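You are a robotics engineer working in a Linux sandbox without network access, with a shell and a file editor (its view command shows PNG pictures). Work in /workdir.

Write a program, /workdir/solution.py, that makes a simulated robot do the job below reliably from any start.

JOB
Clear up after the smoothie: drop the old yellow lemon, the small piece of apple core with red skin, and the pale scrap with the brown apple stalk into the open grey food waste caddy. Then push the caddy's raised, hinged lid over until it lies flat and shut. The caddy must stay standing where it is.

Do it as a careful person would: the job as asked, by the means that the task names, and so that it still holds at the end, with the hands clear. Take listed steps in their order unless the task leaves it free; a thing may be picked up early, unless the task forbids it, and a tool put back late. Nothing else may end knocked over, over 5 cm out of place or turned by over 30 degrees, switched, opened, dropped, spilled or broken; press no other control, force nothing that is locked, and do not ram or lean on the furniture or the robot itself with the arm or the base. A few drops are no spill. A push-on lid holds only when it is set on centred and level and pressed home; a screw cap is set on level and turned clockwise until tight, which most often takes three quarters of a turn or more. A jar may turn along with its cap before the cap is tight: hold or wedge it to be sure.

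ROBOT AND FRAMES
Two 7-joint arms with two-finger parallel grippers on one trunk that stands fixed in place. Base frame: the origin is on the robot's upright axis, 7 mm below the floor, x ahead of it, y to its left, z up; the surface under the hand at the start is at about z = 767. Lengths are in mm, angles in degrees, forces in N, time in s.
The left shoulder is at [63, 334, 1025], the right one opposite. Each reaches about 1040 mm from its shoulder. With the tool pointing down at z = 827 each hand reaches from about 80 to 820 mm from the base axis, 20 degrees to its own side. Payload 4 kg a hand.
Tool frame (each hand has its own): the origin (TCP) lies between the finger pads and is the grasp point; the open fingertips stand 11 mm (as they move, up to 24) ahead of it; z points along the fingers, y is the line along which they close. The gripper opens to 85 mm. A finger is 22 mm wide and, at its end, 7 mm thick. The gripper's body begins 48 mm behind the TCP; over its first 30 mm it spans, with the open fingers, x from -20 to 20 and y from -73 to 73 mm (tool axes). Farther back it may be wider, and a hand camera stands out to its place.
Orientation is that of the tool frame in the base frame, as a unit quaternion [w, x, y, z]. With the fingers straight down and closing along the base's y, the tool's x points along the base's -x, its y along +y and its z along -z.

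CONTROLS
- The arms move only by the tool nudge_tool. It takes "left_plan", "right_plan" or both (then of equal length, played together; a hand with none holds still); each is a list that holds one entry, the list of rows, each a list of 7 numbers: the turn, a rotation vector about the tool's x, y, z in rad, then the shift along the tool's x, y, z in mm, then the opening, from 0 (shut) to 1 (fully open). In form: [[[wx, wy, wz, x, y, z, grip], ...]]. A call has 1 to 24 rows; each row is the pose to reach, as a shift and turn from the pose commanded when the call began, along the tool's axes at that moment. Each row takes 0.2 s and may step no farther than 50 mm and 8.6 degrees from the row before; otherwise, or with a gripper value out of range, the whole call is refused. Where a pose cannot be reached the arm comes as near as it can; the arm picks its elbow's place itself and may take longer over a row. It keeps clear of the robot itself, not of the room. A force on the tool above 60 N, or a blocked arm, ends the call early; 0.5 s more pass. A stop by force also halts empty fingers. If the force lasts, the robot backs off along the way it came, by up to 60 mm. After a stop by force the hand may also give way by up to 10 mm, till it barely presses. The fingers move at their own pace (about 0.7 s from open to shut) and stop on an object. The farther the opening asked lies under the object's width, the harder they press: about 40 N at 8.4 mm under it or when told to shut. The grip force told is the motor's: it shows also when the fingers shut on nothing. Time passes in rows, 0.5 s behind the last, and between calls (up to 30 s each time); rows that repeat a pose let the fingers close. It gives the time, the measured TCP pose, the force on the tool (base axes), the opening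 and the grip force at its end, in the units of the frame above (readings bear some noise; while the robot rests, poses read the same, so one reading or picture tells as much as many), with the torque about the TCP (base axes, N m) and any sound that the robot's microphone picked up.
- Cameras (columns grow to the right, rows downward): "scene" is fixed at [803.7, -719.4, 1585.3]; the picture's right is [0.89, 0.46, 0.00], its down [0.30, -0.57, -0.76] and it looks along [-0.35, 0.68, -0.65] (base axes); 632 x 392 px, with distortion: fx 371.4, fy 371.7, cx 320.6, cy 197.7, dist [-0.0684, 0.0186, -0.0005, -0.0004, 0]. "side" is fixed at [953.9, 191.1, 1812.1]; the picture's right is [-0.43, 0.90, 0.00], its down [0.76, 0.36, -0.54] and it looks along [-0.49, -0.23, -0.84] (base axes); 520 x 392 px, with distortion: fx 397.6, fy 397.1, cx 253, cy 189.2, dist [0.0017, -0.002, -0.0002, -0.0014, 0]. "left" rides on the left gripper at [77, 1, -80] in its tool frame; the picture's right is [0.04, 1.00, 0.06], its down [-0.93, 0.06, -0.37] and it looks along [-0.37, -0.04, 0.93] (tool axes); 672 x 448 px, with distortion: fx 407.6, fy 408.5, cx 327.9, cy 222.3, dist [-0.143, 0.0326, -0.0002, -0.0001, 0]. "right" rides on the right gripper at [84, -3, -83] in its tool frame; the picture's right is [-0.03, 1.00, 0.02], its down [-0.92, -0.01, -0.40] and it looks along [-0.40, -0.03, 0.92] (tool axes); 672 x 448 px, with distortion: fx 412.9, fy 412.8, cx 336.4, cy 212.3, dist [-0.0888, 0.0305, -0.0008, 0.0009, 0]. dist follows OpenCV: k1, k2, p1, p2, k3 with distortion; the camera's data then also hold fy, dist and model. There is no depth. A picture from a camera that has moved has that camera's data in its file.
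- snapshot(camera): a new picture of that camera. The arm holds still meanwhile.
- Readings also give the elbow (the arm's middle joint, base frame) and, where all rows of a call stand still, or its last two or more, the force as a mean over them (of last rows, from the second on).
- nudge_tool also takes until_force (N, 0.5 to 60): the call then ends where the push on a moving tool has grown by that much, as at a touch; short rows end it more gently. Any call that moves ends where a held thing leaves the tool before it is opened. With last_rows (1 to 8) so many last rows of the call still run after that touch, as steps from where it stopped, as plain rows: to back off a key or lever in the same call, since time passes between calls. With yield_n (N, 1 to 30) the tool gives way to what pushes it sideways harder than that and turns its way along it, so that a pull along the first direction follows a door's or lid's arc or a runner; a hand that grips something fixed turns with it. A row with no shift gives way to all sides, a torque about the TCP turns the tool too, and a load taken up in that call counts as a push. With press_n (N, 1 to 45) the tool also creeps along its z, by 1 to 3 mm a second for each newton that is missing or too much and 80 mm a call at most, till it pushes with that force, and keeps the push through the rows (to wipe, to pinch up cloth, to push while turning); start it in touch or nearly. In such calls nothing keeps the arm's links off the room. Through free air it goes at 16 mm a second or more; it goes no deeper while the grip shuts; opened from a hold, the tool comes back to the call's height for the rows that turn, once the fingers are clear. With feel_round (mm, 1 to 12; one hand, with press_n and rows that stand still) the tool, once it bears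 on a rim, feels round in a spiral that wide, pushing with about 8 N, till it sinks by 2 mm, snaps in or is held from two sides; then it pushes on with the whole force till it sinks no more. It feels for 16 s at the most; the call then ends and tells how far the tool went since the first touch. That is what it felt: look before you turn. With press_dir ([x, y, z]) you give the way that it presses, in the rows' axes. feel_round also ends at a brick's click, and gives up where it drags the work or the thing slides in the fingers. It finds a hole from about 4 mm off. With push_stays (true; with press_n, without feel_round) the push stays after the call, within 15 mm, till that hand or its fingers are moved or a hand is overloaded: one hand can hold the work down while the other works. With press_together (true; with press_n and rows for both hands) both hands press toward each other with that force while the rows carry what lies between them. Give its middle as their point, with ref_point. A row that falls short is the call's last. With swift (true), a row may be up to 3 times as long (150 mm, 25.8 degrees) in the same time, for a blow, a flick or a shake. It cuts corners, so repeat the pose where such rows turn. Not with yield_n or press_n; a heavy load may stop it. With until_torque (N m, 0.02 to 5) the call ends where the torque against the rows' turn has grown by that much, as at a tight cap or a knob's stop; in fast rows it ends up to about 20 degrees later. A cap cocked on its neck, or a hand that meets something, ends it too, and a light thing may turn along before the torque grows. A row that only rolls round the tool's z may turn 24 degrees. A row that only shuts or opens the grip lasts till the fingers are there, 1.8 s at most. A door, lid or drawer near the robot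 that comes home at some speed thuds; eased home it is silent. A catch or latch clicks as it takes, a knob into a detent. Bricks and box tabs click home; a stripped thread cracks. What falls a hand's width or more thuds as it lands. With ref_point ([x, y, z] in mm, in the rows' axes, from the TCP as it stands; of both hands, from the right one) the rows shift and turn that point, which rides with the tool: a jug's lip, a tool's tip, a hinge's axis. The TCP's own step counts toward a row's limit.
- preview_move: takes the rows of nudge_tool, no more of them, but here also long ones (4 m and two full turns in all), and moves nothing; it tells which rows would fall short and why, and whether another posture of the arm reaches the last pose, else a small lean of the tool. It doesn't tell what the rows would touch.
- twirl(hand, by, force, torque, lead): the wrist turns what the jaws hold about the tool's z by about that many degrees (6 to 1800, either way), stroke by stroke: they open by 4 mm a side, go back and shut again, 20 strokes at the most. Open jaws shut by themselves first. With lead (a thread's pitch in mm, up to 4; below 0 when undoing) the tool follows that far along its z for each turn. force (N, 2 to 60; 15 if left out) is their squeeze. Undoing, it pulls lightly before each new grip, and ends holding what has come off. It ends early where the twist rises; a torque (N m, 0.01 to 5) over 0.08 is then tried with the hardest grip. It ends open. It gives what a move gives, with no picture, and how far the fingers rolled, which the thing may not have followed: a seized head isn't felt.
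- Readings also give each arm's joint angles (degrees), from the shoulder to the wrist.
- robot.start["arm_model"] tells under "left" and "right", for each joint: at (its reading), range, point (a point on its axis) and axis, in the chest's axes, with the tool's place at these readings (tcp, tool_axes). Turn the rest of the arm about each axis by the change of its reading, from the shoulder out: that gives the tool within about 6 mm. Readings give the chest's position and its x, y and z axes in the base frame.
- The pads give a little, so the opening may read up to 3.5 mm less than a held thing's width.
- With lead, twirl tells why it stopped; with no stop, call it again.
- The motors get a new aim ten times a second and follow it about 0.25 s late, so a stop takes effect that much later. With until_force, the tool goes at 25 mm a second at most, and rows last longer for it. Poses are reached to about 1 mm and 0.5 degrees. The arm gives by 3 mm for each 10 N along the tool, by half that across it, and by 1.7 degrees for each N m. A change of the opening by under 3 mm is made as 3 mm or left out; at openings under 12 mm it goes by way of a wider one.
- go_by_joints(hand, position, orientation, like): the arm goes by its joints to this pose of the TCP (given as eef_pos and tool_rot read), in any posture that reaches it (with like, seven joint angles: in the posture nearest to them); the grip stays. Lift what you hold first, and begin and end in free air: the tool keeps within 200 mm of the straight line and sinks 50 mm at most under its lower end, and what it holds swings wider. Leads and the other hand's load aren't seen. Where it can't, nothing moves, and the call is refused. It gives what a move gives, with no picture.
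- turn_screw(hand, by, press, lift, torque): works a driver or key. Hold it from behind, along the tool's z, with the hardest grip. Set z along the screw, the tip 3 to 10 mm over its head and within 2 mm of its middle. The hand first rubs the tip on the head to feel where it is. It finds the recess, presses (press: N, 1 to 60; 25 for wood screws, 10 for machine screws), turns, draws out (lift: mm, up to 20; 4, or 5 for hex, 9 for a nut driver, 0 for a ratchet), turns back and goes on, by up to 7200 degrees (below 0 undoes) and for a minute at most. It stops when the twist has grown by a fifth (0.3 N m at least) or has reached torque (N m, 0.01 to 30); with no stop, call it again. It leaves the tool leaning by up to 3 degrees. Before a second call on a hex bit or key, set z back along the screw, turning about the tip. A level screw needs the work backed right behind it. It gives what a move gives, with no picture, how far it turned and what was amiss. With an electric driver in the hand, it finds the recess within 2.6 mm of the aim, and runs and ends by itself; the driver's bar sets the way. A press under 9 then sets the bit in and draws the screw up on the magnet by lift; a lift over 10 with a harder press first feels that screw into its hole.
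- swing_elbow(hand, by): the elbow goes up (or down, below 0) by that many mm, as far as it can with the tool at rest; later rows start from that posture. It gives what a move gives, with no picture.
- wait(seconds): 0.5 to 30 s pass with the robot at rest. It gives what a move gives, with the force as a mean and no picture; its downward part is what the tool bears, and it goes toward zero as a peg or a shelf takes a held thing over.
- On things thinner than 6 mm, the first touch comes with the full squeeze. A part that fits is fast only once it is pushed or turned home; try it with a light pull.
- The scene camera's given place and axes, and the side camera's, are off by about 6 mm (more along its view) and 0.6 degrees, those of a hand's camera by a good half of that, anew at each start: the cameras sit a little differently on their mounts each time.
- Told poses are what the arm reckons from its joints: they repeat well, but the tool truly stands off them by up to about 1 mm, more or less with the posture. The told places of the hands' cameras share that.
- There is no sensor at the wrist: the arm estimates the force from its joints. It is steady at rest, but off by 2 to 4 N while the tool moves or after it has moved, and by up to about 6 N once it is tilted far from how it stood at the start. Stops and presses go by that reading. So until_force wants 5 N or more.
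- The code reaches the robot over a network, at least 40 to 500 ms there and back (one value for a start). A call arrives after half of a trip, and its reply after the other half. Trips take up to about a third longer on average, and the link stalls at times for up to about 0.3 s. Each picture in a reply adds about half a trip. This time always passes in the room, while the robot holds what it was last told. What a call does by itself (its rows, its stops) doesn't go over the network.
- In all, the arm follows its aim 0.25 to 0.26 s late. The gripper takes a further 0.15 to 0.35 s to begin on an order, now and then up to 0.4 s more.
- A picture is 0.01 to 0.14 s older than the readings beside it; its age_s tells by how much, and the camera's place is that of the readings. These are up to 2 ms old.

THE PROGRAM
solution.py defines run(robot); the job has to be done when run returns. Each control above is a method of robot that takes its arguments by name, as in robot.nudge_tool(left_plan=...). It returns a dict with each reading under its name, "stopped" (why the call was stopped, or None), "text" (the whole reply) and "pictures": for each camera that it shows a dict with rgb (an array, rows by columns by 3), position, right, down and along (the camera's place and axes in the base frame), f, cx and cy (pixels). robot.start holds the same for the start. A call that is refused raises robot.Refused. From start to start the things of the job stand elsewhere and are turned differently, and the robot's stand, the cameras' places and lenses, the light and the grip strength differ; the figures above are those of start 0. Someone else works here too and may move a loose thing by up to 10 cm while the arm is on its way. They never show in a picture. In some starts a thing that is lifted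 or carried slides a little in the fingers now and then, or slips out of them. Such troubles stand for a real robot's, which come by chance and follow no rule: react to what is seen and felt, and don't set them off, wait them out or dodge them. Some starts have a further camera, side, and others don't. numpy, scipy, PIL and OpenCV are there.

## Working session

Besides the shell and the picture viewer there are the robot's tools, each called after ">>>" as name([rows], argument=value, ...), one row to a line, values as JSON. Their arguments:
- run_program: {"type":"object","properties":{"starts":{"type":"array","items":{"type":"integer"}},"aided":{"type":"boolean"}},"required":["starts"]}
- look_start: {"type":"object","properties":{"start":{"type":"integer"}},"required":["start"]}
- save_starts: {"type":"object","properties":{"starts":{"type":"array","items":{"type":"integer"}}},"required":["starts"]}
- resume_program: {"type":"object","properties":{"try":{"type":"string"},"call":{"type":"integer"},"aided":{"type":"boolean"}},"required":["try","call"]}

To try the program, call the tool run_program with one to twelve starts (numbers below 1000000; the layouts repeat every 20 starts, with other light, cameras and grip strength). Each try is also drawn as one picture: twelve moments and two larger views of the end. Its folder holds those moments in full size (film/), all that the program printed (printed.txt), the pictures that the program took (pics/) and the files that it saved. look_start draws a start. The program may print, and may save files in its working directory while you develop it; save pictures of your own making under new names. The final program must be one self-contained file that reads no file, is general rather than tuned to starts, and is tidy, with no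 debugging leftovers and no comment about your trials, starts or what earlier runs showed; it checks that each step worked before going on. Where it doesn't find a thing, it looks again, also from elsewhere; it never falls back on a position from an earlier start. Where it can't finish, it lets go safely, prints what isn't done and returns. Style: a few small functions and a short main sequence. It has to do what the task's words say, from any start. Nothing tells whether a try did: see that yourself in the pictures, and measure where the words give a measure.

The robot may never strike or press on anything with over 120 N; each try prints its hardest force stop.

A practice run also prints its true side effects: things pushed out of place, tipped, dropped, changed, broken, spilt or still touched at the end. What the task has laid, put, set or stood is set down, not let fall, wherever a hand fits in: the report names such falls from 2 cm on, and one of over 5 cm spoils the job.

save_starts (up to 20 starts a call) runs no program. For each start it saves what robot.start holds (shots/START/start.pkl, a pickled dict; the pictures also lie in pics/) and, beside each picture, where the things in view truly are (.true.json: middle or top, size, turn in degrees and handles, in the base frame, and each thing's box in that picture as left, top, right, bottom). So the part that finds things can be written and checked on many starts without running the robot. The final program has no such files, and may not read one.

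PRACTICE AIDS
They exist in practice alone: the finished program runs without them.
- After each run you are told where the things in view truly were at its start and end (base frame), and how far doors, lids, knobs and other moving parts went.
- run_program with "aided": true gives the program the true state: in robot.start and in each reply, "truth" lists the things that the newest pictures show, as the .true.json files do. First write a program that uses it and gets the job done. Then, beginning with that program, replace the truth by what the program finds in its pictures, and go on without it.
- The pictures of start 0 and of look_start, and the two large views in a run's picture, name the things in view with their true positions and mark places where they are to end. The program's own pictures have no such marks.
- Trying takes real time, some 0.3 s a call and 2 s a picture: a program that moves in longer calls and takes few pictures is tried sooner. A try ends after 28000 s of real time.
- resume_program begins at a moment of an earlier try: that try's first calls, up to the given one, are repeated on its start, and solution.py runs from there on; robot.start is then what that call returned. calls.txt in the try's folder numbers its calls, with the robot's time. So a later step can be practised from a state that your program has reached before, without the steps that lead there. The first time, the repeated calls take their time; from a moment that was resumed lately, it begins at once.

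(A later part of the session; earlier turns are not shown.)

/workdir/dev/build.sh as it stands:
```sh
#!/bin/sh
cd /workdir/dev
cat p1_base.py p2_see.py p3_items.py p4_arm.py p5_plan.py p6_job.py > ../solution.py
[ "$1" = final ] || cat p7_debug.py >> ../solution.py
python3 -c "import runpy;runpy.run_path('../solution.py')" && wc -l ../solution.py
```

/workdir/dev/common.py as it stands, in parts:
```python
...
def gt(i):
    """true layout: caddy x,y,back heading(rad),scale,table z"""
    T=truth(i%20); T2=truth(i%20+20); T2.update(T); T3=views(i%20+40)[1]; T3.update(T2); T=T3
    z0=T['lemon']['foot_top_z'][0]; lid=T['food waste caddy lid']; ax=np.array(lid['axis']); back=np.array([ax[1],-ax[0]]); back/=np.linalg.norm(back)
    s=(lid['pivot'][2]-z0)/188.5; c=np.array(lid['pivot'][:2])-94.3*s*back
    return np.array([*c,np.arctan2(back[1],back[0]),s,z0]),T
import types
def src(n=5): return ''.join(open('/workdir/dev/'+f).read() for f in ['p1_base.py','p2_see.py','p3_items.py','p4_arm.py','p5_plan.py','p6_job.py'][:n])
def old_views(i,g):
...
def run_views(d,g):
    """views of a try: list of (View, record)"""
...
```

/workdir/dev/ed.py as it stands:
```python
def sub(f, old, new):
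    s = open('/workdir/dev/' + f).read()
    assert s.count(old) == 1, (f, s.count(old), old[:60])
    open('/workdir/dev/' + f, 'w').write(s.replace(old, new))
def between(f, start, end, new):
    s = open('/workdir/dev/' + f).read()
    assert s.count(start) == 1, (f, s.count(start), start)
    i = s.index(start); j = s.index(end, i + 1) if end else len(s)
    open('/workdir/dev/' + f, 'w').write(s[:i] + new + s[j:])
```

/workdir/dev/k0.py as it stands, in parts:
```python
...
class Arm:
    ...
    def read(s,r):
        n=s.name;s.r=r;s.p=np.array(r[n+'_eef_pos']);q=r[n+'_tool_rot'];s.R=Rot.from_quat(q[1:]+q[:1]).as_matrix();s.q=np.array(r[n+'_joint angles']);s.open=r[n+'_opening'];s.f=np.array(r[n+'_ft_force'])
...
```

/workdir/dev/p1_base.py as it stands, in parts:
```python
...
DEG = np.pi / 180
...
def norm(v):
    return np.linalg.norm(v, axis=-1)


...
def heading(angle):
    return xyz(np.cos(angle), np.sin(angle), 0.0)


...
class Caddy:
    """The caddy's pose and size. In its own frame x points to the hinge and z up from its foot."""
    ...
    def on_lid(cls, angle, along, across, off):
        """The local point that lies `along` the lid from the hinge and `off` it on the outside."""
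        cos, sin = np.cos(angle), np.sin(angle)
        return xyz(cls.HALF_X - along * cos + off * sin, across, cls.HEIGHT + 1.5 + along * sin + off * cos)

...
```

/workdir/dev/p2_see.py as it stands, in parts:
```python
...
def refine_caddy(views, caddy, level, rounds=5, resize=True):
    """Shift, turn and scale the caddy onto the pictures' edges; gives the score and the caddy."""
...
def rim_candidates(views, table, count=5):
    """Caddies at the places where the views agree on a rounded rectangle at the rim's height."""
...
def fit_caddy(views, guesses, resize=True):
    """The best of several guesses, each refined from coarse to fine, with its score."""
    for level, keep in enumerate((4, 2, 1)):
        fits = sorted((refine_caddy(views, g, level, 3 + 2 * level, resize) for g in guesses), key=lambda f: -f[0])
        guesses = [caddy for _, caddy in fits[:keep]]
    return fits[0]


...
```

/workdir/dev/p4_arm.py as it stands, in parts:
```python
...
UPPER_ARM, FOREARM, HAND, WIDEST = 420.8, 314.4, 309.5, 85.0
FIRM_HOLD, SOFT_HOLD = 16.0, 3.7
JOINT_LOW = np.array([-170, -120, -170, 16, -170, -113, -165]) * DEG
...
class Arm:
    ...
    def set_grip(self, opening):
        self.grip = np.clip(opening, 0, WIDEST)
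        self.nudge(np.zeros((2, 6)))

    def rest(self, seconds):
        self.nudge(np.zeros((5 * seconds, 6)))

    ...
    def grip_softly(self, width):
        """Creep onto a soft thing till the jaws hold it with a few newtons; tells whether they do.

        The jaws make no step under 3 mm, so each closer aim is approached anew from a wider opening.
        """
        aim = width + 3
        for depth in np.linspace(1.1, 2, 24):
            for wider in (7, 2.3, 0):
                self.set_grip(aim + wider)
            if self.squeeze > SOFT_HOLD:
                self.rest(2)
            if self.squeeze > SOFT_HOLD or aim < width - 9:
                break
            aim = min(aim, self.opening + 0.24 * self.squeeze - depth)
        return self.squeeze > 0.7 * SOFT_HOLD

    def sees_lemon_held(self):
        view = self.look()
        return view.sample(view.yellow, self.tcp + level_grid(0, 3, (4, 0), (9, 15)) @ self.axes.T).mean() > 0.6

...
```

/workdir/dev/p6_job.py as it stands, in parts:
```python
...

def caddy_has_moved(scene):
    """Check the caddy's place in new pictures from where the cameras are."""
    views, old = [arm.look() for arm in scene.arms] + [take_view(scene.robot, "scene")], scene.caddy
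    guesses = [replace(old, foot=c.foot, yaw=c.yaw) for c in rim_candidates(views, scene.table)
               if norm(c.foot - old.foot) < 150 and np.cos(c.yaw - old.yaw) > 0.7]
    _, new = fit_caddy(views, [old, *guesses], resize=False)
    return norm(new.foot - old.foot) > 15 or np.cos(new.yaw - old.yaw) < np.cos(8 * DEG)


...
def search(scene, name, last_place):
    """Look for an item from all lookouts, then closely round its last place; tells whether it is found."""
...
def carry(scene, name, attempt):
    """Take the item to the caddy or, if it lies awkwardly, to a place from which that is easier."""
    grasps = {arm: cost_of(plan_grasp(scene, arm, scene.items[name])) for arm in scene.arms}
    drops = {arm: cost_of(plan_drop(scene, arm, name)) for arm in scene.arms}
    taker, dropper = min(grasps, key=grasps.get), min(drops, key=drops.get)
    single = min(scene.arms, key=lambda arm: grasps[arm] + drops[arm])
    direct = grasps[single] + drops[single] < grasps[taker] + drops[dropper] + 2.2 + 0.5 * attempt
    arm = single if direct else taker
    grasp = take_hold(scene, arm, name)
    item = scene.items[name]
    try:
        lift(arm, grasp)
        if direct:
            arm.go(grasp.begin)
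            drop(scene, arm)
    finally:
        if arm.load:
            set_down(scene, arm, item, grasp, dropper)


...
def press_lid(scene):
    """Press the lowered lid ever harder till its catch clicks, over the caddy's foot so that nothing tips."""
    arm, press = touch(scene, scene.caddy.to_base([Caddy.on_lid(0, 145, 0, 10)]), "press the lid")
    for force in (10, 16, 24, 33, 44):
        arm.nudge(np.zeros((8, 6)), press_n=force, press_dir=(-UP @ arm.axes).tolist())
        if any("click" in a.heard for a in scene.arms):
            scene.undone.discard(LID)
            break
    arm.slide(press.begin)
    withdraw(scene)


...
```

>>> run_program(starts=[102,103,107,109,111,152,113,114,115,116,117,118])

```text
start 102: the program ran to its end; ended at 457 s after 205 calls; force stops 0; side effects: none; picture: runs/032_start102/film.png
truly, at the start (base frame, mm): apple core scrap middle [728.0, 221.0, 770.0], turned -80.0 degrees; apple stalk scrap middle [925.0, 137.0, 767.0], turned -51.0 degrees; lemon middle [402.0, 75.0, 783.0], turned -72.0 degrees; food waste caddy lid middle [544.0, -305.0, 1055.0], turned to 85.0 degrees (shut 0.0, open 108.0); food waste caddy handle middle [544.0, -306.0, 917.0], turned to -94.0 degrees (shut -94.0, open 94.0)
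truly, at the end (base frame, mm): apple core scrap middle [590.0, -231.0, 767.0], turned 94.0 degrees; apple stalk scrap middle [618.0, -248.0, 764.0], turned 129.0 degrees; lemon middle [555.0, -224.0, 787.0], turned -76.0 degrees; food waste caddy lid middle [566.0, -209.0, 961.0], turned to -0.0 degrees (shut 0.0, open 108.0)
truly, parts that move: food waste caddy lid turns from 0 (shut) to 108 (open) degrees: 85 at the start, -0 to 85 on the way, -0 at the end; food waste caddy handle turns from -94 (shut) to 94 (open) degrees: -94 at the start, -94 to -94 on the way, -94 at the end; steel tall-cup rotor turns from 0 (shut) to 360 (open) degrees: -0 at the start, -0 to -0 on the way, -0 at the end
clock 457 real 679 cpu 103 pics 37

start 103: the program ran to its end; ended at 473 s after 205 calls; force stops 0; side effects: none; picture: runs/032_start103/film.png
truly, at the start (base frame, mm): apple core scrap middle [660.0, 281.0, 764.0], turned 80.0 degrees; caddy top [517.0, -237.0, 755.0], turned -76.0 degrees; apple stalk scrap middle [722.0, 288.0, 762.0], turned -79.0 degrees; lemon middle [528.0, -33.0, 778.0], turned 53.0 degrees; food waste caddy lid middle [610.0, -215.0, 1043.0], turned to 85.0 degrees (shut 0.0, open 108.0); food waste caddy handle middle [611.0, -215.0, 908.0], turned to -94.0 degrees (shut -94.0, open 94.0)
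truly, at the end (base frame, mm): apple core scrap middle [544.0, -245.0, 761.0], turned 70.0 degrees; apple stalk scrap middle [555.0, -223.0, 759.0], turned -127.0 degrees; lemon middle [502.0, -260.0, 782.0], turned 103.0 degrees; food waste caddy lid middle [516.0, -237.0, 951.0], turned to -0.0 degrees (shut 0.0, open 108.0)
truly, parts that move: food waste caddy lid turns from 0 (shut) to 108 (open) degrees: 85 at the start, -0 to 85 on the way, -0 at the end; food waste caddy handle turns from -94 (shut) to 94 (open) degrees: -94 at the start, -94 to -94 on the way, -94 at the end
clock 473 real 730 cpu 106 pics 37

start 107: the program ran to its end; ended at 554 s after 259 calls; force stops 0; side effects: none; picture: runs/032_start107/film.png
truly, at the start (base frame, mm): apple core scrap middle [838.0, 25.0, 773.0], turned 8.0 degrees; apple stalk scrap middle [890.0, -87.0, 771.0], turned -30.0 degrees; lemon middle [601.0, 8.0, 786.0], turned -88.0 degrees; food waste caddy lid middle [468.0, -380.0, 1034.0], turned to 85.0 degrees (shut 0.0, open 108.0); food waste caddy handle middle [467.0, -379.0, 906.0], turned to -94.0 degrees (shut -94.0, open 94.0)
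truly, at the end (base frame, mm): apple core scrap middle [596.0, -314.0, 766.0], turned 85.0 degrees; apple stalk scrap middle [564.0, -417.0, 766.0], turned -76.0 degrees; lemon middle [521.0, -413.0, 790.0], turned -102.0 degrees; food waste caddy lid middle [558.0, -382.0, 947.0], turned to -0.0 degrees (shut 0.0, open 108.0)
truly, parts that move: food waste caddy lid turns from 0 (shut) to 108 (open) degrees: 85 at the start, -0 to 85 on the way, -0 at the end; food waste caddy handle turns from -94 (shut) to 94 (open) degrees: -94 at the start, -94 to -94 on the way, -94 at the end; steel tall-cup rotor turns from 0 (shut) to 360 (open) degrees: -0 at the start, -0 to -0 on the way, -0 at the end
clock 554 real 815 cpu 113 pics 37

start 109: the program ran to its end; ended at 478 s after 206 calls; force stops 0; side effects: none; picture: runs/032_start109/film.png
truly, at the start (base frame, mm): apple core scrap middle [813.0, 251.0, 766.0], turned -20.0 degrees; apple stalk scrap middle [835.0, 95.0, 765.0], turned -59.0 degrees; lemon middle [421.0, 115.0, 780.0], turned 169.0 degrees; food waste caddy lid middle [522.0, -252.0, 1032.0], turned to 85.0 degrees (shut 0.0, open 108.0); food waste caddy handle middle [521.0, -253.0, 903.0], turned to -94.0 degrees (shut -94.0, open 94.0)
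truly, at the end (base frame, mm): apple core scrap middle [666.0, -236.0, 760.0], turned 135.0 degrees; apple stalk scrap middle [557.0, -252.0, 760.0], turned -170.0 degrees; lemon middle [586.0, -175.0, 782.0], turned -81.0 degrees; food waste caddy lid middle [607.0, -216.0, 944.0], turned to -0.0 degrees (shut 0.0, open 108.0)
truly, parts that move: food waste caddy lid turns from 0 (shut) to 108 (open) degrees: 85 at the start, -0 to 85 on the way, -0 at the end; food waste caddy handle turns from -94 (shut) to 94 (open) degrees: -94 at the start, -94 to -94 on the way, -94 at the end; steel tall-cup rotor turns from 0 (shut) to 360 (open) degrees: -0 at the start, -0 to -0 on the way, -0 at the end
clock 478 real 748 cpu 118 pics 37

start 111: the program ran to its end; ended at 540 s after 241 calls; force stops 0; side effects: none; picture: runs/032_start111/film.png
truly, at the start (base frame, mm): apple core scrap middle [828.0, 112.0, 775.0], turned -3.0 degrees; caddy top [536.0, -109.0, 766.0], turned -99.0 degrees; apple stalk scrap middle [806.0, 222.0, 773.0], turned 74.0 degrees; lemon middle [651.0, 127.0, 788.0], turned -99.0 degrees; food waste caddy lid middle [632.0, -124.0, 1062.0], turned to 85.0 degrees (shut 0.0, open 108.0)
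truly, at the end (base frame, mm): apple core scrap middle [552.0, -32.0, 772.0], turned 59.0 degrees; apple stalk scrap middle [500.0, -66.0, 769.0], turned 22.0 degrees; lemon middle [520.0, -142.0, 792.0], turned 33.0 degrees; food waste caddy lid middle [535.0, -109.0, 967.0], turned to -0.0 degrees (shut 0.0, open 108.0)
truly, parts that move: food waste caddy lid turns from 0 (shut) to 108 (open) degrees: 85 at the start, -0 to 85 on the way, -0 at the end; food waste caddy handle turns from -94 (shut) to 94 (open) degrees: -94 at the start, -94 to -94 on the way, -94 at the end
clock 540 real 791 cpu 121 pics 42

start 152: the program ran to its end; ended at 483 s after 210 calls; force stops 0; side effects: none; picture: runs/032_start152/film.png
truly, at the start (base frame, mm): apple core scrap middle [701.0, 65.0, 782.0], turned -159.0 degrees; apple stalk scrap middle [609.0, 58.0, 780.0], turned -4.0 degrees; lemon middle [516.0, -2.0, 797.0], turned 41.0 degrees; food waste caddy lid middle [618.0, -452.0, 1066.0], turned to 85.0 degrees (shut 0.0, open 108.0); apple piece middle [565.0, 265.0, 939.0], turned -86.0 degrees; apple piece middle [564.0, 280.0, 916.0], turned -88.0 degrees; apple piece middle [572.0, 244.0, 934.0], turned 129.0 degrees; apple piece middle [588.0, 292.0, 942.0], turned -91.0 degrees; raspberry middle [586.0, 243.0, 938.0], turned 175.0 degrees; raspberry middle [579.0, 263.0, 921.0], turned 40.0 degrees; raspberry middle [592.0, 261.0, 931.0], turned -83.0 degrees; apple piece middle [605.0, 253.0, 945.0], turned 55.0 degrees; apple piece middle [608.0, 271.0, 938.0], turned -91.0 degrees; tall blender cup middle [587.0, 268.0, 888.0], turned 168.0 degrees; apple piece middle [582.0, 461.0, 783.0], turned -58.0 degrees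; apple piece middle [621.0, 445.0, 783.0], turned 32.0 degrees
truly, at the end (base frame, mm): apple core scrap middle [565.0, -401.0, 779.0], turned 171.0 degrees; apple stalk scrap middle [614.0, -408.0, 777.0], turned -13.0 degrees; lemon middle [646.0, -343.0, 801.0], turned 52.0 degrees; food waste caddy lid middle [635.0, -356.0, 972.0], turned to -0.0 degrees (shut 0.0, open 108.0)
truly, parts that move: food waste caddy lid turns from 0 (shut) to 108 (open) degrees: 85 at the start, -0 to 85 on the way, -0 at the end; food waste caddy handle turns from -94 (shut) to 94 (open) degrees: -94 at the start, -94 to -94 on the way, -94 at the end
clock 483 real 713 cpu 98 pics 37

start 113: the program ran to its end; ended at 557 s after 204 calls; force stops 0; side effects: none; picture: runs/032_start113/film.png
truly, at the start (base frame, mm): apple core scrap middle [826.0, 308.0, 775.0], turned 5.0 degrees; apple stalk scrap middle [777.0, 210.0, 773.0], turned -44.0 degrees; lemon middle [389.0, 195.0, 790.0], turned -35.0 degrees; food waste caddy lid middle [505.0, -187.0, 1069.0], turned to 85.0 degrees (shut 0.0, open 108.0); apple piece middle [500.0, 442.0, 928.0], turned 129.0 degrees; apple piece middle [494.0, 463.0, 932.0], turned -87.0 degrees; raspberry middle [515.0, 440.0, 931.0], turned 175.0 degrees; apple piece middle [534.0, 450.0, 938.0], turned 54.0 degrees; raspberry middle [521.0, 458.0, 925.0], turned -84.0 degrees; food waste caddy handle middle [504.0, -187.0, 927.0], turned to -94.0 degrees (shut -94.0, open 94.0); apple piece middle [493.0, 478.0, 910.0], turned -89.0 degrees; apple piece middle [517.0, 489.0, 935.0], turned -91.0 degrees; apple piece middle [536.0, 468.0, 931.0], turned -91.0 degrees; tall blender cup middle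 [516.0, 465.0, 882.0], turned 168.0 degrees; food waste caddy middle [596.0, -146.0, 863.0], turned 114.0 degrees; glass mug middle [665.0, -402.0, 818.0], turned -91.0 degrees
truly, at the end (base frame, mm): apple core scrap middle [654.0, -156.0, 773.0], turned -96.0 degrees; apple stalk scrap middle [636.0, -204.0, 769.0], turned 8.0 degrees; lemon middle [563.0, -197.0, 794.0], turned -82.0 degrees; food waste caddy lid middle [596.0, -145.0, 972.0], turned to -0.0 degrees (shut 0.0, open 108.0); apple piece middle [494.0, 463.0, 932.0], turned -87.0 degrees; apple piece middle [517.0, 489.0, 935.0], turned -91.0 degrees; apple piece middle [534.0, 450.0, 938.0], turned 54.0 degrees; apple piece middle [500.0, 442.0, 928.0], turned 129.0 degrees; raspberry middle [515.0, 440.0, 931.0], turned 175.0 degrees; apple piece middle [536.0, 468.0, 931.0], turned -91.0 degrees; raspberry middle [521.0, 458.0, 925.0], turned -84.0 degrees; raspberry middle [516.0, 475.0, 918.0], turned 55.0 degrees; apple piece middle [493.0, 478.0, 910.0], turned -89.0 degrees; raspberry middle [508.0, 460.0, 914.0], turned 40.0 degrees
truly, parts that move: food waste caddy lid turns from 0 (shut) to 108 (open) degrees: 85 at the start, -0 to 85 on the way, -0 at the end; food waste caddy handle turns from -94 (shut) to 94 (open) degrees: -94 at the start, -94 to -94 on the way, -94 at the end; steel tall-cup rotor turns from 0 (shut) to 360 (open) degrees: -0 at the start, -0 to -0 on the way, -0 at the end
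clock 556 real 791 cpu 109 pics 37

start 114: the program ran to its end; ended at 609 s after 262 calls; force stops 0; side effects: none; picture: runs/032_start114/film.png
truly, at the start (base frame, mm): apple core scrap middle [807.0, 204.0, 766.0], turned -126.0 degrees; apple stalk scrap middle [900.0, 24.0, 764.0], turned 83.0 degrees; lemon middle [629.0, 50.0, 783.0], turned -90.0 degrees; food waste caddy lid middle [670.0, -166.0, 1037.0], turned to 85.0 degrees (shut 0.0, open 108.0)
truly, at the end (base frame, mm): apple stalk scrap middle [644.0, -258.0, 761.0], turned 85.0 degrees; lemon middle [641.0, -218.0, 787.0], turned 91.0 degrees; food waste caddy lid middle [620.0, -243.0, 947.0], turned to -0.0 degrees (shut 0.0, open 108.0)
truly, parts that move: food waste caddy lid turns from 0 (shut) to 108 (open) degrees: 85 at the start, -0 to 85 on the way, -0 at the end; food waste caddy handle turns from -94 (shut) to 94 (open) degrees: -94 at the start, -94 to -94 on the way, -94 at the end; steel tall-cup rotor turns from 0 (shut) to 360 (open) degrees: -0 at the start, -0 to -0 on the way, -0 at the end
Trying again, as the apple core scrap slipped out of the fingers.
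clock 609 real 876 cpu 140 pics 46

start 115: the program ran to its end; ended at 802 s after 348 calls; force stops 0; side effects: lemon broken; picture: runs/032_start115/film.png
truly, at the start (base frame, mm): apple core scrap middle [744.0, 355.0, 780.0], turned 56.0 degrees; apple stalk scrap middle [802.0, 214.0, 777.0], turned 27.0 degrees; lemon middle [442.0, 407.0, 794.0], turned -45.0 degrees; food waste caddy lid middle [490.0, -143.0, 1037.0], turned to 85.0 degrees (shut 0.0, open 108.0); food waste caddy handle middle [489.0, -142.0, 912.0], turned to -94.0 degrees (shut -94.0, open 94.0); food waste caddy middle [544.0, -212.0, 855.0], turned 38.0 degrees
truly, at the end (base frame, mm): apple core scrap middle [562.0, -232.0, 773.0], turned -37.0 degrees; lemon middle [569.0, -158.0, 795.0], turned -68.0 degrees; food waste caddy lid middle [544.0, -211.0, 952.0], turned to -0.0 degrees (shut 0.0, open 108.0)
truly, parts that move: food waste caddy lid turns from 0 (shut) to 108 (open) degrees: 85 at the start, -0 to 85 on the way, -0 at the end; food waste caddy handle turns from -94 (shut) to 94 (open) degrees: -94 at the start, -94 to -94 on the way, -94 at the end; steel tall-cup rotor turns from 0 (shut) to 360 (open) degrees: -0 at the start, -0 to -0 on the way, -0 at the end
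clock 802 real 1129 cpu 163 pics 43

start 116: the program ran to its end; ended at 510 s after 220 calls; force stops 0; side effects: none; picture: runs/032_start116/film.png
truly, at the start (base frame, mm): apple core scrap middle [864.0, -133.0, 775.0], turned -133.0 degrees; caddy top [460.0, -321.0, 765.0], turned 106.0 degrees; apple stalk scrap middle [856.0, 66.0, 773.0], turned 41.0 degrees; lemon middle [523.0, -17.0, 788.0], turned 172.0 degrees; food waste caddy lid middle [369.0, -347.0, 1053.0], turned to 85.0 degrees (shut 0.0, open 108.0); food waste caddy handle middle [368.0, -347.0, 918.0], turned to -94.0 degrees (shut -94.0, open 94.0); apple piece middle [684.0, 155.0, 932.0], turned -89.0 degrees; apple piece middle [709.0, 181.0, 935.0], turned -94.0 degrees; apple piece middle [690.0, 134.0, 927.0], turned 127.0 degrees; raspberry middle [712.0, 150.0, 925.0], turned -86.0 degrees; raspberry middle [705.0, 131.0, 931.0], turned 172.0 degrees; apple piece middle [724.0, 141.0, 938.0], turned 52.0 degrees
truly, at the end (base frame, mm): apple core scrap middle [422.0, -341.0, 772.0], turned 129.0 degrees; caddy top [460.0, -321.0, 765.0], turned 106.0 degrees; apple stalk scrap middle [432.0, -309.0, 774.0], turned 162.0 degrees; lemon middle [479.0, -256.0, 790.0], turned 163.0 degrees; food waste caddy lid middle [461.0, -321.0, 961.0], turned to -0.0 degrees (shut 0.0, open 108.0)
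truly, parts that move: food waste caddy lid turns from 0 (shut) to 108 (open) degrees: 85 at the start, -0 to 85 on the way, -0 at the end; food waste caddy handle turns from -94 (shut) to 94 (open) degrees: -94 at the start, -94 to -94 on the way, -94 at the end; steel tall-cup rotor turns from 0 (shut) to 360 (open) degrees: -0 at the start, -0 to -0 on the way, -0 at the end
clock 510 real 804 cpu 114 pics 37

start 117: the program ran to its end; ended at 556 s after 231 calls; force stops 0; side effects: none; picture: runs/032_start117/film.png
truly, at the start (base frame, mm): apple core scrap middle [885.0, 88.0, 775.0], turned -26.0 degrees; caddy top [501.0, -448.0, 765.0], turned -58.0 degrees; apple stalk scrap middle [868.0, 25.0, 773.0], turned 84.0 degrees; lemon middle [432.0, 105.0, 791.0], turned -169.0 degrees; food waste caddy lid middle [576.0, -401.0, 1034.0], turned to 85.0 degrees (shut 0.0, open 108.0); food waste caddy handle middle [577.0, -401.0, 908.0], turned to -94.0 degrees (shut -94.0, open 94.0); apple piece middle [618.0, 194.0, 927.0], turned 127.0 degrees; apple piece middle [611.0, 215.0, 932.0], turned -89.0 degrees; raspberry middle [632.0, 192.0, 931.0], turned 173.0 degrees; apple piece middle [651.0, 202.0, 938.0], turned 52.0 degrees
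truly, at the end (base frame, mm): apple core scrap middle [527.0, -467.0, 772.0], turned 89.0 degrees; caddy top [501.0, -448.0, 765.0], turned -58.0 degrees; apple stalk scrap middle [514.0, -507.0, 769.0], turned -74.0 degrees; lemon middle [497.0, -423.0, 795.0], turned 54.0 degrees; food waste caddy lid middle [500.0, -448.0, 948.0], turned to -0.0 degrees (shut 0.0, open 108.0)
truly, parts that move: food waste caddy lid turns from 0 (shut) to 108 (open) degrees: 85 at the start, -0 to 85 on the way, -0 at the end; food waste caddy handle turns from -94 (shut) to 94 (open) degrees: -94 at the start, -94 to -94 on the way, -94 at the end; steel tall-cup rotor turns from 0 (shut) to 360 (open) degrees: -0 at the start, -0 to -0 on the way, -0 at the end
clock 556 real 818 cpu 119 pics 39

start 118: the program ran to its end; ended at 757 s after 304 calls; force stops 0; side effects: none; picture: runs/032_start118/film.png
truly, at the start (base frame, mm): apple core scrap middle [946.0, 130.0, 775.0], turned 94.0 degrees; caddy top [742.0, -283.0, 765.0], turned -70.0 degrees; apple stalk scrap middle [842.0, 193.0, 773.0], turned -128.0 degrees; lemon middle [462.0, 223.0, 790.0], turned -169.0 degrees; food waste caddy lid middle [827.0, -252.0, 1040.0], turned to 85.0 degrees (shut 0.0, open 108.0)
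truly, at the end (base frame, mm): apple core scrap middle [778.0, -329.0, 771.0], turned -32.0 degrees; apple stalk scrap middle [718.0, -323.0, 769.0], turned 14.0 degrees; lemon middle [742.0, -261.0, 794.0], turned 29.0 degrees; food waste caddy lid middle [739.0, -285.0, 952.0], turned to -0.0 degrees (shut 0.0, open 108.0)
truly, parts that move: food waste caddy lid turns from 0 (shut) to 108 (open) degrees: 85 at the start, -0 to 85.1 on the way, -0 at the end; food waste caddy handle turns from -94 (shut) to 94 (open) degrees: -94 at the start, -94 to -94 on the way, -94 at the end; steel tall-cup rotor turns from 0 (shut) to 360 (open) degrees: -0 at the start, -0 to -0 on the way, -0 at the end
Trying again, as the apple core scrap slipped out of the fingers.
clock 757 real 1064 cpu 150 pics 50
```

```bash
cd /workdir/dev && python3 sm.py 032 | cut -c1-330;  ./lg 032_start115 1 9999 150 | grep "grip_softly" | awk '{printf "%s/%s ", $(NF-1), $NF} NR%3==0{printf "| "}'
```

```text
032_start102 tab 758.0>755.4 (756) [r c0.0 t0 n22 pk4 o52.9>52.9 F4.3>4.6 drop] [l c0.0 t0 n3 pk35 o21.8>21.5 F34.6>32.5 drop] [l c1.3 t39 n3 pk48 o8.5>8.5 F48.3>47.9 drop] refused 0 maxdq 15 press 4 stock 3
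032_start103 tab 748.0>750.3 (751) [r c0.4 t18 n16 pk5 o53.1>52.7 F4.8>4.2 drop] [l c0.5 t9 n3 pk35 o20.4>18.9 F34.6>20.6 drop] [l c0.0 t0 n3 pk49 o8.8>8.8 F49.0>48.0 drop] refused 0 maxdq 18 press 1 stock 3
032_start107 tab 767.0>759.2 (759) [r c0.0 t0 n72 pk4 o54.5>54.5 F3.4>3.7 drop] 
     !307 take_hold>grip_firmly>set_grip stopped in row 2 (right hand): the held thing left the tool; the comm
     [r c4.2 t36 n6 pk19 o24.4>24.4 F19.2>19.2 drop] 
     !384 take_hold>grip_firmly>set_grip stopped in row 2 (right hand): the held thing left the tool; the comm
     [r c1.4 t33 n3 pk19 o10.0>10.0 F19.3>19.3 drop] refused 0 maxdq 12 press 2 stock 3
032_start109 tab 754.5>751.8 (753) [r c0.0 t0 n16 pk5 o53.6>53.6 F4.2>4.4 drop] [l c0.7 t12 n3 pk26 o21.6>21.2 F25.6>24.7 drop] [l c0.5 t24 n3 pk46 o10.1>10.1 F45.9>45.7 drop] refused 0 maxdq 18 press 2 stock 3
032_start111 tab 767.5>760.7 (761) [r c0.2 t10 n23 pk4 o53.2>53.2 F3.9>3.6 drop] [l c1.9 t21 n6 pk20 o24.4>24.0 F20.0>19.2 drop] [l c8.8 t6 n5 pk17 o11.6>11.6 F17.0>16.9 drop] refused 0 maxdq 12 press 2 stock 4
032_start113 tab 764.0>762.5 (762) [r c0.0 t0 n16 pk5 o55.7>55.7 F4.9>4.1 drop] [l c1.8 t18 n5 pk19 o25.3>24.3 F19.3>12.4 drop] [l c0.1 t9 n3 pk51 o8.8>9.1 F51.4>51.4 drop] refused 0 maxdq 17 press 1 stock 3
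032_start114 tab 759.5>752.8 (753) [r c0.0 t0 n25 pk5 o59.3>59.3 F4.7>4.4 drop] 
     !262 lift>go stopped in row 3 (right hand): the held thing left the tool; the comm
     [r c2.9 t42 n3 pk28 o28.9>24.4 F28.2>0.5 lift] [r c2.9 t42 n4 pk26 o23.7>23.7 F26.0>23.6 drop] [l c1.0 t33 n3 pk28 o8.8>8.3 F28.4>28.0 drop] refused 0 maxdq 18 press 1 stock 4
032_start115 tab 765.5>764.3 (766) 
     !182 take_hold>grip_softly>set_grip stopped in row 2 (right hand): the held thing left the tool; the comm
     
     !228 take_hold>grip_softly>set_grip stopped in row 2 (right hand): the held thing left the tool; the comm
     [r c1.4 t26 n71 pk4 o50.4>50.4 F3.8>3.9 drop] [l c0.2 t3 n4 pk24 o22.4>22.4 F24.2>23.1 set_down] [l c0.0 t0 n4 pk24 o22.8>22.4 F24.2>23.4 set_down] 
     !462 take_hold>grip_firmly>set_grip stopped in row 2 (right hand): the held thing left the tool; the comm
     [r c2.8 t21 n4 pk24 o22.4>22.4 F23.5>23.8 drop] 
     !541 lift stopped in row 2 (left hand): the held thing left the tool; the comma
     [l c1.1 t24 n3 pk37 o9.2>9.2 F36.9>27.0 set_down] 
     !614 take_hold>grip_firmly>set_grip stopped in row 2 (right hand): the held thing left the tool; the comm
     [r c0.7 t24 n4 pk28 o9.2>9.2 F28.0>27.5 drop] refused 0 maxdq 19 press 2 stock 3
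032_start116 tab 761.0>759.5 (761) [r c0.0 t0 n16 pk4 o53.6>53.6 F3.9>3.4 drop] [r c3.0 t36 n6 pk37 o23.9>23.7 F36.8>34.6 drop] 
     !320 take_hold>grip_firmly>set_grip stopped in row 1 (right hand): the held thing left the tool; the comm
     [r c8.8 t48 n7 pk38 o8.8>8.8 F37.5>37.4 drop] refused 0 maxdq 16 press 5 stock 3
032_start117 tab 759.5>761.3 (761) [r c0.0 t0 n20 pk4 o57.5>57.5 F3.8>4.3 drop] [r c4.5 t42 n3 pk30 o22.3>22.1 F30.2>23.6 drop] [l c0.7 t27 n3 pk19 o8.7>8.5 F19.4>18.9 set_down] [r c0.0 t3 n3 pk34 o9.9>9.9 F34.2>33.4 drop] refused 0 maxdq 18 press 2 stock 3
032_start118 tab 758.0>761.2 (761) [r c0.0 t0 n20 pk4 o58.0>57.6 F3.9>3.3 drop] [l c5.5 t39 n6 pk32 o14.4>13.3 F32.2>21.1 set_down] [r c0.1 t9 n3 pk21 o21.2>17.6 F21.4>0.0 drop] [r c0.0 t0 n3 pk28 o21.2>20.8 F28.0>22.5 drop] [l c1.0 t24 n4 pk51 o9.6>9.6 F50.8>50.8 set_down] 
     !582 take_hold>grip_firmly>set_grip stopped in row 2 (right hand): the held thing left the tool; the comm
     [r c0.1 t9 n3 pk44 o9.2>9.2 F44.3>42.5 drop] refused 0 maxdq 51 press 1 stock 4
032_start152 tab 764.0>768.3 (768) [r c0.0 t0 n25 pk4 o56.8>56.4 F4.4>3.0 drop] [r c1.0 t12 n3 pk25 o20.7>20.3 F25.4>23.4 drop] [r c0.0 t0 n3 pk22 o8.7>8.7 F22.3>21.9 drop] refused 0 maxdq 14 press 2 stock 3
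67.2/0.1 62.0/0.1 59.2/0.1 | 65.2/0.1 60.0/0.1 57.2/0.0 | 63.2/0.1 58.0/0.0 55.6/0.9 | 61.6/0.0 57.6/0.1 55.2/2.2 | 62.0/0.1 56.8/0.1 54.8/2.7 | 61.6/0.0 56.8/0.1 54.8/3.1 | 61.2/0.2 56.4/0.0 54.8/3.1 | 61.2/0.0 56.4/0.0 the/tool; | 60.4/0.1 55.6/0.1 53.2/1.8 | 59.2/0.0 55.2/0.0 53.2/3.3 | 59.6/0.0 54.8/0.0 52.8/3.7 | 59.6/0.1 54.4/0.1 52.8/3.4 | 59.6/0.0 54.4/0.4 52.8/3.7 | 59.2/0.1 54.4/0.0 52.8/3.6 | 59.2/0.1 54.4/0.1 52.8/4.1 | 52.8/3.6 59.2/0.1 54.4/0.1 | 62.0/1.6 59.6/0.0 54.4/0.1 | 52.0/1.5 57.6/0.1 52.8/0.1 | the/tool; 58.0/0.0 53.2/0.1 | 50.8/2.4 56.4/0.0 51.6/0.0 | 50.4/2.8 56.0/0.0 52.0/0.0 | 50.4/3.3 56.0/0.1 52.0/0.3 | 50.4/3.6 56.8/0.0 52.0/0.0 | 50.4/3.8 50.4/3.8 
```

```bash
cd /workdir/dev && cat > t_soft.py <<'E'
import re,glob,sys,numpy as np
for d in sorted(glob.glob('/workdir/runs/03[12]_*')):
    L=open(d+'/log.txt').read().split('\n')
    w=float(re.findall(r"sight_near \('lemon'.*'w ([\d.]+)'",'\n'.join(L))[-1]); full=[l for l in L if 'touch>set_grip' in l][0].split()[-1]
    R=[re.search(r' o ([\d.]+) ([\d.]+)(.*)',l).groups()+('rest' in l,) for l in L if 'grip_softly' in l]
    aim=w+3; out=[]; i=0
    for depth in np.linspace(1.1,2,24):
        if i+2>=len(R): break
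        pre=float(R[i+1][0]); o,f=map(float,R[i+2][:2]); s='!' if R[i+2][2] else ''; i+=3
        if i<len(R) and R[i][3]: o,f=map(float,R[i][:2]); i+=1
        out.append('%.1f:%+.1f%s'%(aim,o-aim,('/%.1f'%f if f>.3 else '')+s))
        aim=min(aim,o+.24*f-depth)
    print(d[-3:],'full',full,'w',w,' '.join(out))
E
python3 t_soft.py
```

```text
101 full 69.0 w 59.7 62.7:-0.7 60.9:-0.4/0.6 59.5:-0.3 58.0:-0.3/1.8 56.9:+0.5/3.0 56.9:+0.5/2.4 56.7:+0.0/3.5 56.2:+0.2/5.6
104 full 40.7 w 59.7 62.7:-0.7 60.9:-0.9 58.9:-0.5 57.2:-0.0/4.2
105 full 75.1 w 62.2 65.2:-0.7 63.4:-0.1 62.2:-1.0 60.1:-0.4/2.9 59.2:+0.5/4.6
106 full 37.6 w 55.7 58.7:-0.2 57.4:-0.2 56.1:-0.9 54.0:-0.5/1.1 52.5:+0.7/2.1 52.4:+0.8/3.2 52.4:+0.4/4.4
108 full 62.7 w 61.6 64.6:-0.3 63.2:-0.8 61.3:-0.8 59.3:+0.2/1.8 58.7:+0.8/3.4 58.7:+0.5/5.5
110 full 63.4 w 55.5 58.5:-0.1 57.3:-0.1 56.1:-0.9/0.9 54.2:-0.2/3.2 53.6:+0.0/5.1
102 full 65.9 w 56.1 59.1:-0.6 57.4:-0.0 56.3:-0.4 54.7:-0.3 53.3:+0.3/1.8 52.8:+0.5/2.9 52.7:+0.2/4.3
103 full 64.5 w 54.6 57.6:-0.5 56.0:-0.8 54.1:-0.6/2.5 52.9:+0.2/3.3 52.7:+0.4/4.8
107 full 30.1 w 55.9 58.9:-0.5 57.3:-0.1 56.1:-0.6 54.4:+0.4/1.5 53.9:+0.9/2.1 53.9:+0.6/2.5 53.8:+0.7/3.3 53.8:+0.7/3.2 53.8:+0.7/3.0 53.8:+0.7/3.1 53.8:+0.7/3.7 53.8:+0.7/3.7 53.8:+0.7/2.8 53.6:+0.9/3.6 53.6:+0.9/3.0 53.6:+0.9/3.7 53.6:+0.9/3.5 53.6:+0.9/3.5 53.6:+0.9/3.7 53.6:+0.9/3.4 53.5:+1.0/3.3 53.4:+1.1/3.2 53.3:+1.2/3.4 53.3:+1.2/3.4
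109 full 47.6 w 55.9 58.9:-0.6 57.2:-0.9 55.2:-0.8 53.3:+0.7/2.5 53.3:+0.3/4.2
111 full 30.3 w 54.0 57.0:-1.0 54.9:-0.9 52.9:+0.3/2.3 52.6:+0.6/2.3 52.5:+0.7/3.7 52.5:+0.7/3.7 52.5:+0.7/3.9
113 full 71.9 w 58.3 61.3:-0.2 60.0:-0.8 58.1:-0.8 56.1:-0.1/3.2 55.6:+0.1/4.9
114 full 52.2 w 63.7 66.7:-0.7 64.9:-0.4 63.4:-0.2 62.0:-0.9 59.9:+0.2/3.6 59.7:+0.4/2.2 59.3:+0.2/3.6 59.0:+0.3/4.7
115 full 26.7 w 57.0 60.0:-0.8 58.1:-0.9 56.1:-0.5/0.9 54.6:+0.6/2.2 54.5:+0.3/2.7 54.2:+0.6/3.1 54.2:+0.6/3.1 54.2:+0.2! 53.1:+0.1/1.8 52.2:+1.0/3.3 52.2:+0.6/3.7 52.2:+0.6/3.4 52.1:+0.7/3.7 52.1:+0.7/3.6 52.1:+0.7/3.6 52.0:+10.0/1.6 52.0:-0.0/1.5 50.6:+9.8! 50.6:+0.2/2.4 49.6:+0.8/2.8 49.2:+1.2/3.3 49.2:+1.2/3.6 49.2:+1.2/3.8
116 full 58.0 w 56.6 59.6:-0.4 58.1:-0.8 56.2:-1.0 54.0:-0.0/2.0 53.3:+0.3/3.9
117 full 49.5 w 60.1 63.1:-0.8 61.2:-0.0 60.1:-1.0 57.9:+0.1/2.5 57.4:+0.1/3.5 57.1:+0.4/3.8
118 full 64.2 w 60.7 63.7:-0.5 62.1:-0.9 60.1:-1.0/0.5 58.0:-0.0/3.7 57.7:+0.7/2.9 57.7:+0.3/3.9
152 full 61.7 w 60.2 63.2:-0.9 61.2:-0.0 60.1:-0.8 58.1:-0.5/1.6 56.8:+0.4/3.2 56.7:+0.1/3.6 56.4:+0.4/3.1 56.2:+0.6/4.4
```

```bash
cd /workdir/dev && for s in 116 102 107; do ./lg 032_start$s 1 9999 190 | grep "press_lid" | grep -v "move_to\|set_grip"; done; ./lg 032_start118 1 9999 150 | grep -B3 -A3 "dq5[0-9]\|dq[34][0-9]"; ./lg 032_start111 1 9999 150 | grep "fit_caddy"; ./lg 032_start118 1 9999 150 | grep -B12 -A1 "drop.* o 17.6" | grep -v pic
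```

```text
483 r press_lid>touch>approach>go [513.1, -305.6, 1096.8]  f [0, 0, 2] o 0.0 53.3
485 r press_lid>touch>go [513.6, -305.5, 1021.9]  f [0, -1, 2] o 0.0 52.9
488 r press_lid>touch [513.2, -305.2, 998.1]  f [1, 0, 3] o 0.0 61.6 stopped in row 15 (right hand): touch; the
490 r press_lid [513.3, -305.3, 997.5]  f [-1, -1, 9] o 0.0 61.1
493 r press_lid [513.3, -305.1, 996.8]  f [-2, 0, 15] o 0.0 61.8
495 r press_lid [514.9, -304.8, 996.3]  f [-2, -1, 23] o 0.0 61.9
497 r press_lid [514.8, -304.9, 995.5]  f [-4, 0, 33] o 0.0 61.8
499 r press_lid [514.4, -305.1, 990.7]  f [-6, 0, 45] o 0.0 61.2 heard: click
501 r press_lid [513.1, -306.6, 1073.1]  f [0, -1, 0] o 0.0 53.0
432 r press_lid>touch>approach>go [577.3, -160.2, 1099.3]  f [0, 0, 1] o 0.0 47.7
434 r press_lid>touch>go [576.7, -159.5, 1024.1]  f [1, -1, 2] o 0.0 47.6
437 r press_lid>touch [576.6, -159.9, 997.8]  f [2, -1, 3] o 0.0 76.1 stopped in row 16 (right hand): touch; the
440 r press_lid [576.5, -159.6, 996.7]  f [0, -2, 10] o 0.0 75.5
442 r press_lid [576.6, -159.1, 996.1]  f [-2, -1, 16] o 0.0 75.4
444 r press_lid [576.6, -159.1, 995.1]  f [-2, -2, 24] o 0.0 75.5
446 r press_lid [577.1, -158.9, 990.5]  f [-6, -3, 34] o 0.0 75.6 heard: click
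448 r press_lid [577.5, -161.0, 1078.9]  f [2, 0, 1] o 0.0 47.8
534 r press_lid>touch>approach>go [607.3, -383.4, 1085.0]  f [0, -2, 0] o 0.0 27.3
536 r press_lid>touch>go [608.2, -383.3, 1009.8]  f [0, -1, 0] o 0.0 28.0
540 r press_lid>touch [608.5, -384.1, 983.0]  f [-2, -1, 1] o 0.0 28.1 stopped in row 16 (right hand): touch; the
542 r press_lid [608.7, -384.0, 981.6]  f [-2, -2, 9] o 0.0 27.3
544 r press_lid [609.4, -383.8, 976.6]  f [-2, -1, 15] o 0.0 26.7 heard: click
546 r press_lid [607.3, -383.6, 1074.7]  f [-1, -1, -2] o 0.0 27.5
330 r go [678.5, 30.9, 917.5]  f [-2, 3, -1] o 21.2 21.0
   # plan_drop ('right', ('1.44', 'tilt', 16, [732.0, -284.0, 925.0], [0, 43, 0, 48, 9, 76, 159]))
339 r drop>approach_caddy>approach>move_to [608.8, -38.8, 958.7] dq1 f [-1, 0, -2] o 21.2 20.8
341 r drop>approach_caddy>approach>move_to [620.3, -66.9, 980.2] dq51 f [1, 0, 0] o 17.6 0.0 heard: thud stopped (right hand): the held thing left the
344 r withdraw>move_to [551.4, -163.1, 1058.6] dq0 f [-1, 0, -2] o 17.6 0.1
349 r withdraw>move_to [460.7, -388.2, 1232.3] dq2 f [1, 0, -3] o 17.6 0.1
351 r withdraw>move_to [399.4, -540.5, 1340.4] dq2 f [1, 1, -1] o 17.6 0.0
   # fit_caddy (546, ([542.2, -107.9, 767.5], 351, 1.031))
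   # fit_caddy (565, ([543.1, -109.3, 760.7], 351, 1.043))
   # fit_caddy (99, ([546.2, -115.6, 760.7], 352, 1.043))
   # fit_caddy (143, ([542.8, -106.4, 760.7], 351, 1.043))
   # fit_caddy (146, ([542.7, -106.4, 760.7], 352, 1.043))
   # fit_caddy (448, ([543.4, -109.3, 760.7], 351, 1.045))
   # fit_caddy (93, ([542.2, -125.6, 760.7], 352, 1.045))
   # fit_caddy (311, ([539.3, -111.3, 760.7], 350, 1.064))
313 r take_hold [685.8, 39.2, 811.4]  f [1, 1, -1] o 41.2 0.0
317 r take_hold [685.7, 39.9, 791.5]  f [-1, 1, 1] o 41.2 0.1 stopped in row 13 (right hand): touch; the
318 r take_hold>set_grip [686.0, 40.2, 792.9]  f [0, 3, 2] o 27.2 0.3
320 r take_hold>grip_firmly>set_grip [685.2, 40.1, 793.1]  f [-1, 3, 3] o 24.4 0.1
321 r take_hold>grip_firmly>set_grip [685.2, 40.2, 793.2]  f [0, 3, 4] o 21.6 1.3
322 r take_hold>grip_firmly>set_grip [685.3, 40.2, 793.3]  f [0, 3, 4] o 21.2 21.4
324 r lift [685.3, 39.7, 801.2]  f [0, 0, -2] o 21.2 21.3
327 r lift>rest [685.4, 39.9, 801.3]  f [0, 0, -2] o 21.2 21.5
328 r lift>go [683.1, 38.4, 824.3]  f [-1, 0, -3] o 21.2 21.5
330 r go [678.5, 30.9, 917.5]  f [-2, 3, -1] o 21.2 21.0
   # plan_drop ('right', ('1.44', 'tilt', 16, [732.0, -284.0, 925.0], [0, 43, 0, 48, 9, 76, 159]))
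339 r drop>approach_caddy>approach>move_to [608.8, -38.8, 958.7] dq1 f [-1, 0, -2] o 21.2 20.8
341 r drop>approach_caddy>approach>move_to [620.3, -66.9, 980.2] dq51 f [1, 0, 0] o 17.6 0.0 heard: thud stopped (right hand): the held thing left the
344 r withdraw>move_to [551.4, -163.1, 1058.6] dq0 f [-1, 0, -2] o 17.6 0.1
```

```bash
cd /workdir/dev && cat > e2.py <<'E'
from ed import *
between('p4_arm.py', '        aim = width + 3\n', '    def sees_lemon_held', '''        aim, enough = width + 2, SOFT_HOLD
        for _ in range(14):
            for wider in (7, 2.3, 0):
                self.set_grip(aim + wider)
            if self.squeeze > enough:
                self.rest(2)
            if self.squeeze > enough:
                return True
            aim = min(self.opening + 0.24 * self.squeeze - 1, aim + 0.2)
            enough -= 0.3 * (self.squeeze > 1.5)
        return False

''')
sub('p4_arm.py', '''        The jaws make no step under 3 mm, so each closer aim is approached anew from a wider opening.
''', '''        They would bite if aimed more than 1 mm under its width, and they make no step under 3 mm,
        so each closer aim is approached anew from a wider opening.
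''')
sub('p4_arm.py', '16.0, 3.7', '16.0, 3.2')
sub('p6_job.py', '2.2 + 0.5 * attempt', '2.2 + 1.5 * attempt')
sub('p6_job.py', 'on_lid(0, 145, 0, 10)', 'on_lid(0, 166, 0, 10)')
sub('p6_job.py', '(10, 16, 24, 33, 44)', '(10, 16, 24, 33, 45, 45)')
E
python3 e2.py; ./build.sh; cat > t_moved.py <<'E'
from common import *
import sys
exec(src(5))
rng=np.random.default_rng(0)
def check(views,old,cands):
    guesses = [replace(old, foot=c.foot, yaw=c.yaw) for c in cands if norm(c.foot - old.foot) < 150 and np.cos(c.yaw - old.yaw) > 0.7]
    s, new = fit_caddy(views, [old, *guesses], resize=False); b,_=refine_caddy(views,old,2,resize=False)
    return s,b,new
for d in sorted(glob.glob('/workdir/runs/03[12]_*'))[int(sys.argv[1])::2]:
    V=run_views(d.split('/')[-1],globals()); idx=[k for k,(v,r) in enumerate(V) if 'caddy_has_moved' in r['where']][::3]; out=[]
    g=gt(int(d[-3:]))[0]
    for k in idx:
        views=[v for v,_ in V[k:k+3]]; old=Caddy(**V[k][1]['scene']['caddy']); cands=rim_candidates(views,old.foot[2])
        s,b,new=check(views,old,cands); m=rng.uniform(25,100)
        s2,b2,new2=check(views,replace(old,foot=old.foot+m*heading(rng.uniform(0,7)),yaw=old.yaw+rng.uniform(-.2,.2)),cands)
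        out.append('%d/%d d%d ~%d %d/%d e%d |'%(s,b,norm(new.foot-old.foot),m,s2,b2,norm(new2.foot-old.foot)))
    print(d[-3:],'err %.1f %.1fdeg %.3f'%(norm(old.foot[:2]-g[:2]),(old.yaw-g[2]+np.pi)%(2*np.pi)/DEG-180,old.scale-g[3]),*out,flush=True)
E
(python3 t_moved.py 0 > m0.txt & python3 t_moved.py 1 > m1.txt; wait); cat m0.txt m1.txt
```

```text
1309 ../solution.py
101 err 2.4 0.4deg -0.001 79/79 d3 ~72 79/8 e3 | 135/135 d2 ~26 135/60 e2 | 135/135 d2 ~70 135/6 e2 | 86/86 d2 ~95 86/-8 e2 |
105 err 3.0 0.3deg -0.002 101/100 d2 ~89 102/3 e2 | 106/107 d3 ~38 106/48 e3 | 110/110 d3 ~47 110/39 e3 | 112/112 d5 ~34 112/56 e5 |
108 err 3.2 0.1deg -0.002 79/79 d6 ~71 79/4 e6 | 88/87 d6 ~98 88/6 e6 | 80/86 d5 ~76 80/-8 e5 | 91/90 d4 ~79 91/15 e4 |
102 err 1.9 0.2deg 0.009 56/54 d4 ~61 56/11 e4 | 83/82 d1 ~51 83/22 e1 | 82/82 d1 ~69 82/17 e1 | 60/60 d2 ~91 60/12 e2 |
107 err 2.0 -0.6deg 0.002 91/91 d6 ~31 91/44 e6 | 101/101 d3 ~42 101/31 e3 | 101/101 d1 ~50 101/16 e1 | 90/91 d2 ~84 90/23 e2 |
111 err 8.3 -0.7deg -0.016 98/96 d7 ~55 98/40 e7 | 143/142 d2 ~68 143/28 e2 | 146/145 d2 ~39 146/30 e2 | 93/92 d16 ~32 93/72 e16 |
114 err 3.8 -0.3deg 0.007 113/112 d3 ~58 113/-2 e3 | 126/126 d5 ~56 126/35 e5 | 123/124 d2 ~96 123/11 e2 | 171/169 d1 ~62 170/20 e1 |
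116 err 3.4 -0.3deg -0.003 67/72 d11 ~56 67/15 e11 | 76/76 d4 ~94 76/-3 e4 | 76/76 d8 ~94 76/-4 e8 | 68/68 d4 ~89 68/3 e4 |
118 err 5.8 -0.2deg -0.020 59/59 d3 ~36 56/11 e2 | 61/61 d3 ~86 61/9 e3 | 67/66 d4 ~85 67/4 e4 | 120/120 d0 ~65 120/15 e0 |
104 err 2.6 0.7deg -0.006 83/79 d12 ~72 83/8 e12 | 87/87 d1 ~26 87/64 e1 | 89/88 d6 ~70 88/18 e6 | 88/84 d6 ~95 88/13 e6 |
106 err 3.6 -0.1deg 0.000 67/67 d1 ~89 67/-8 e1 | 75/75 d7 ~38 75/36 e7 | 73/72 d1 ~47 73/18 e1 | 89/89 d1 ~34 89/31 e1 |
110 err 6.2 -1.1deg 0.006 64/64 d9 ~71 67/21 e30 | 66/66 d6 ~98 66/18 e6 | 66/65 d13 ~76 66/23 e13 | 75/72 d11 ~79 80/16 e29 |
103 err 6.9 -0.8deg -0.007 68/69 d2 ~61 68/15 e2 | 101/100 d2 ~51 101/10 e2 | 101/101 d1 ~69 101/2 e1 | 86/87 d3 ~91 86/8 e3 |
109 err 1.3 0.8deg 0.005 105/106 d1 ~31 105/33 e1 | 148/147 d1 ~42 148/34 e1 | 147/147 d1 ~50 147/17 e1 | 102/102 d1 ~84 102/-6 e1 |
113 err 3.5 -0.3deg 0.002 82/87 d3 ~55 86/17 e3 | 130/128 d2 ~68 130/56 e2 | 129/127 d3 ~39 129/45 e3 | 78/78 d6 ~32 78/32 e6 |
115 err 1.4 0.5deg 0.000 97/94 d8 ~58 97/18 e8 | 109/108 d6 ~56 112/20 e6 | 111/111 d6 ~96 111/2 e6 | 123/123 d2 ~62 123/30 e2 |
117 err 3.3 -0.5deg 0.002 58/58 d1 ~56 58/32 e1 | 64/65 d4 ~94 64/3 e3 | 72/70 d4 ~94 72/-4 e4 | 68/68 d2 ~89 68/7 e2 |
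152 err 5.5 0.0deg -0.005 69/70 d3 ~36 69/17 e3 | 78/79 d3 ~86 78/-9 e3 | 80/80 d3 ~85 80/8 e3 | 78/78 d1 ~65 78/23 e1 |
```

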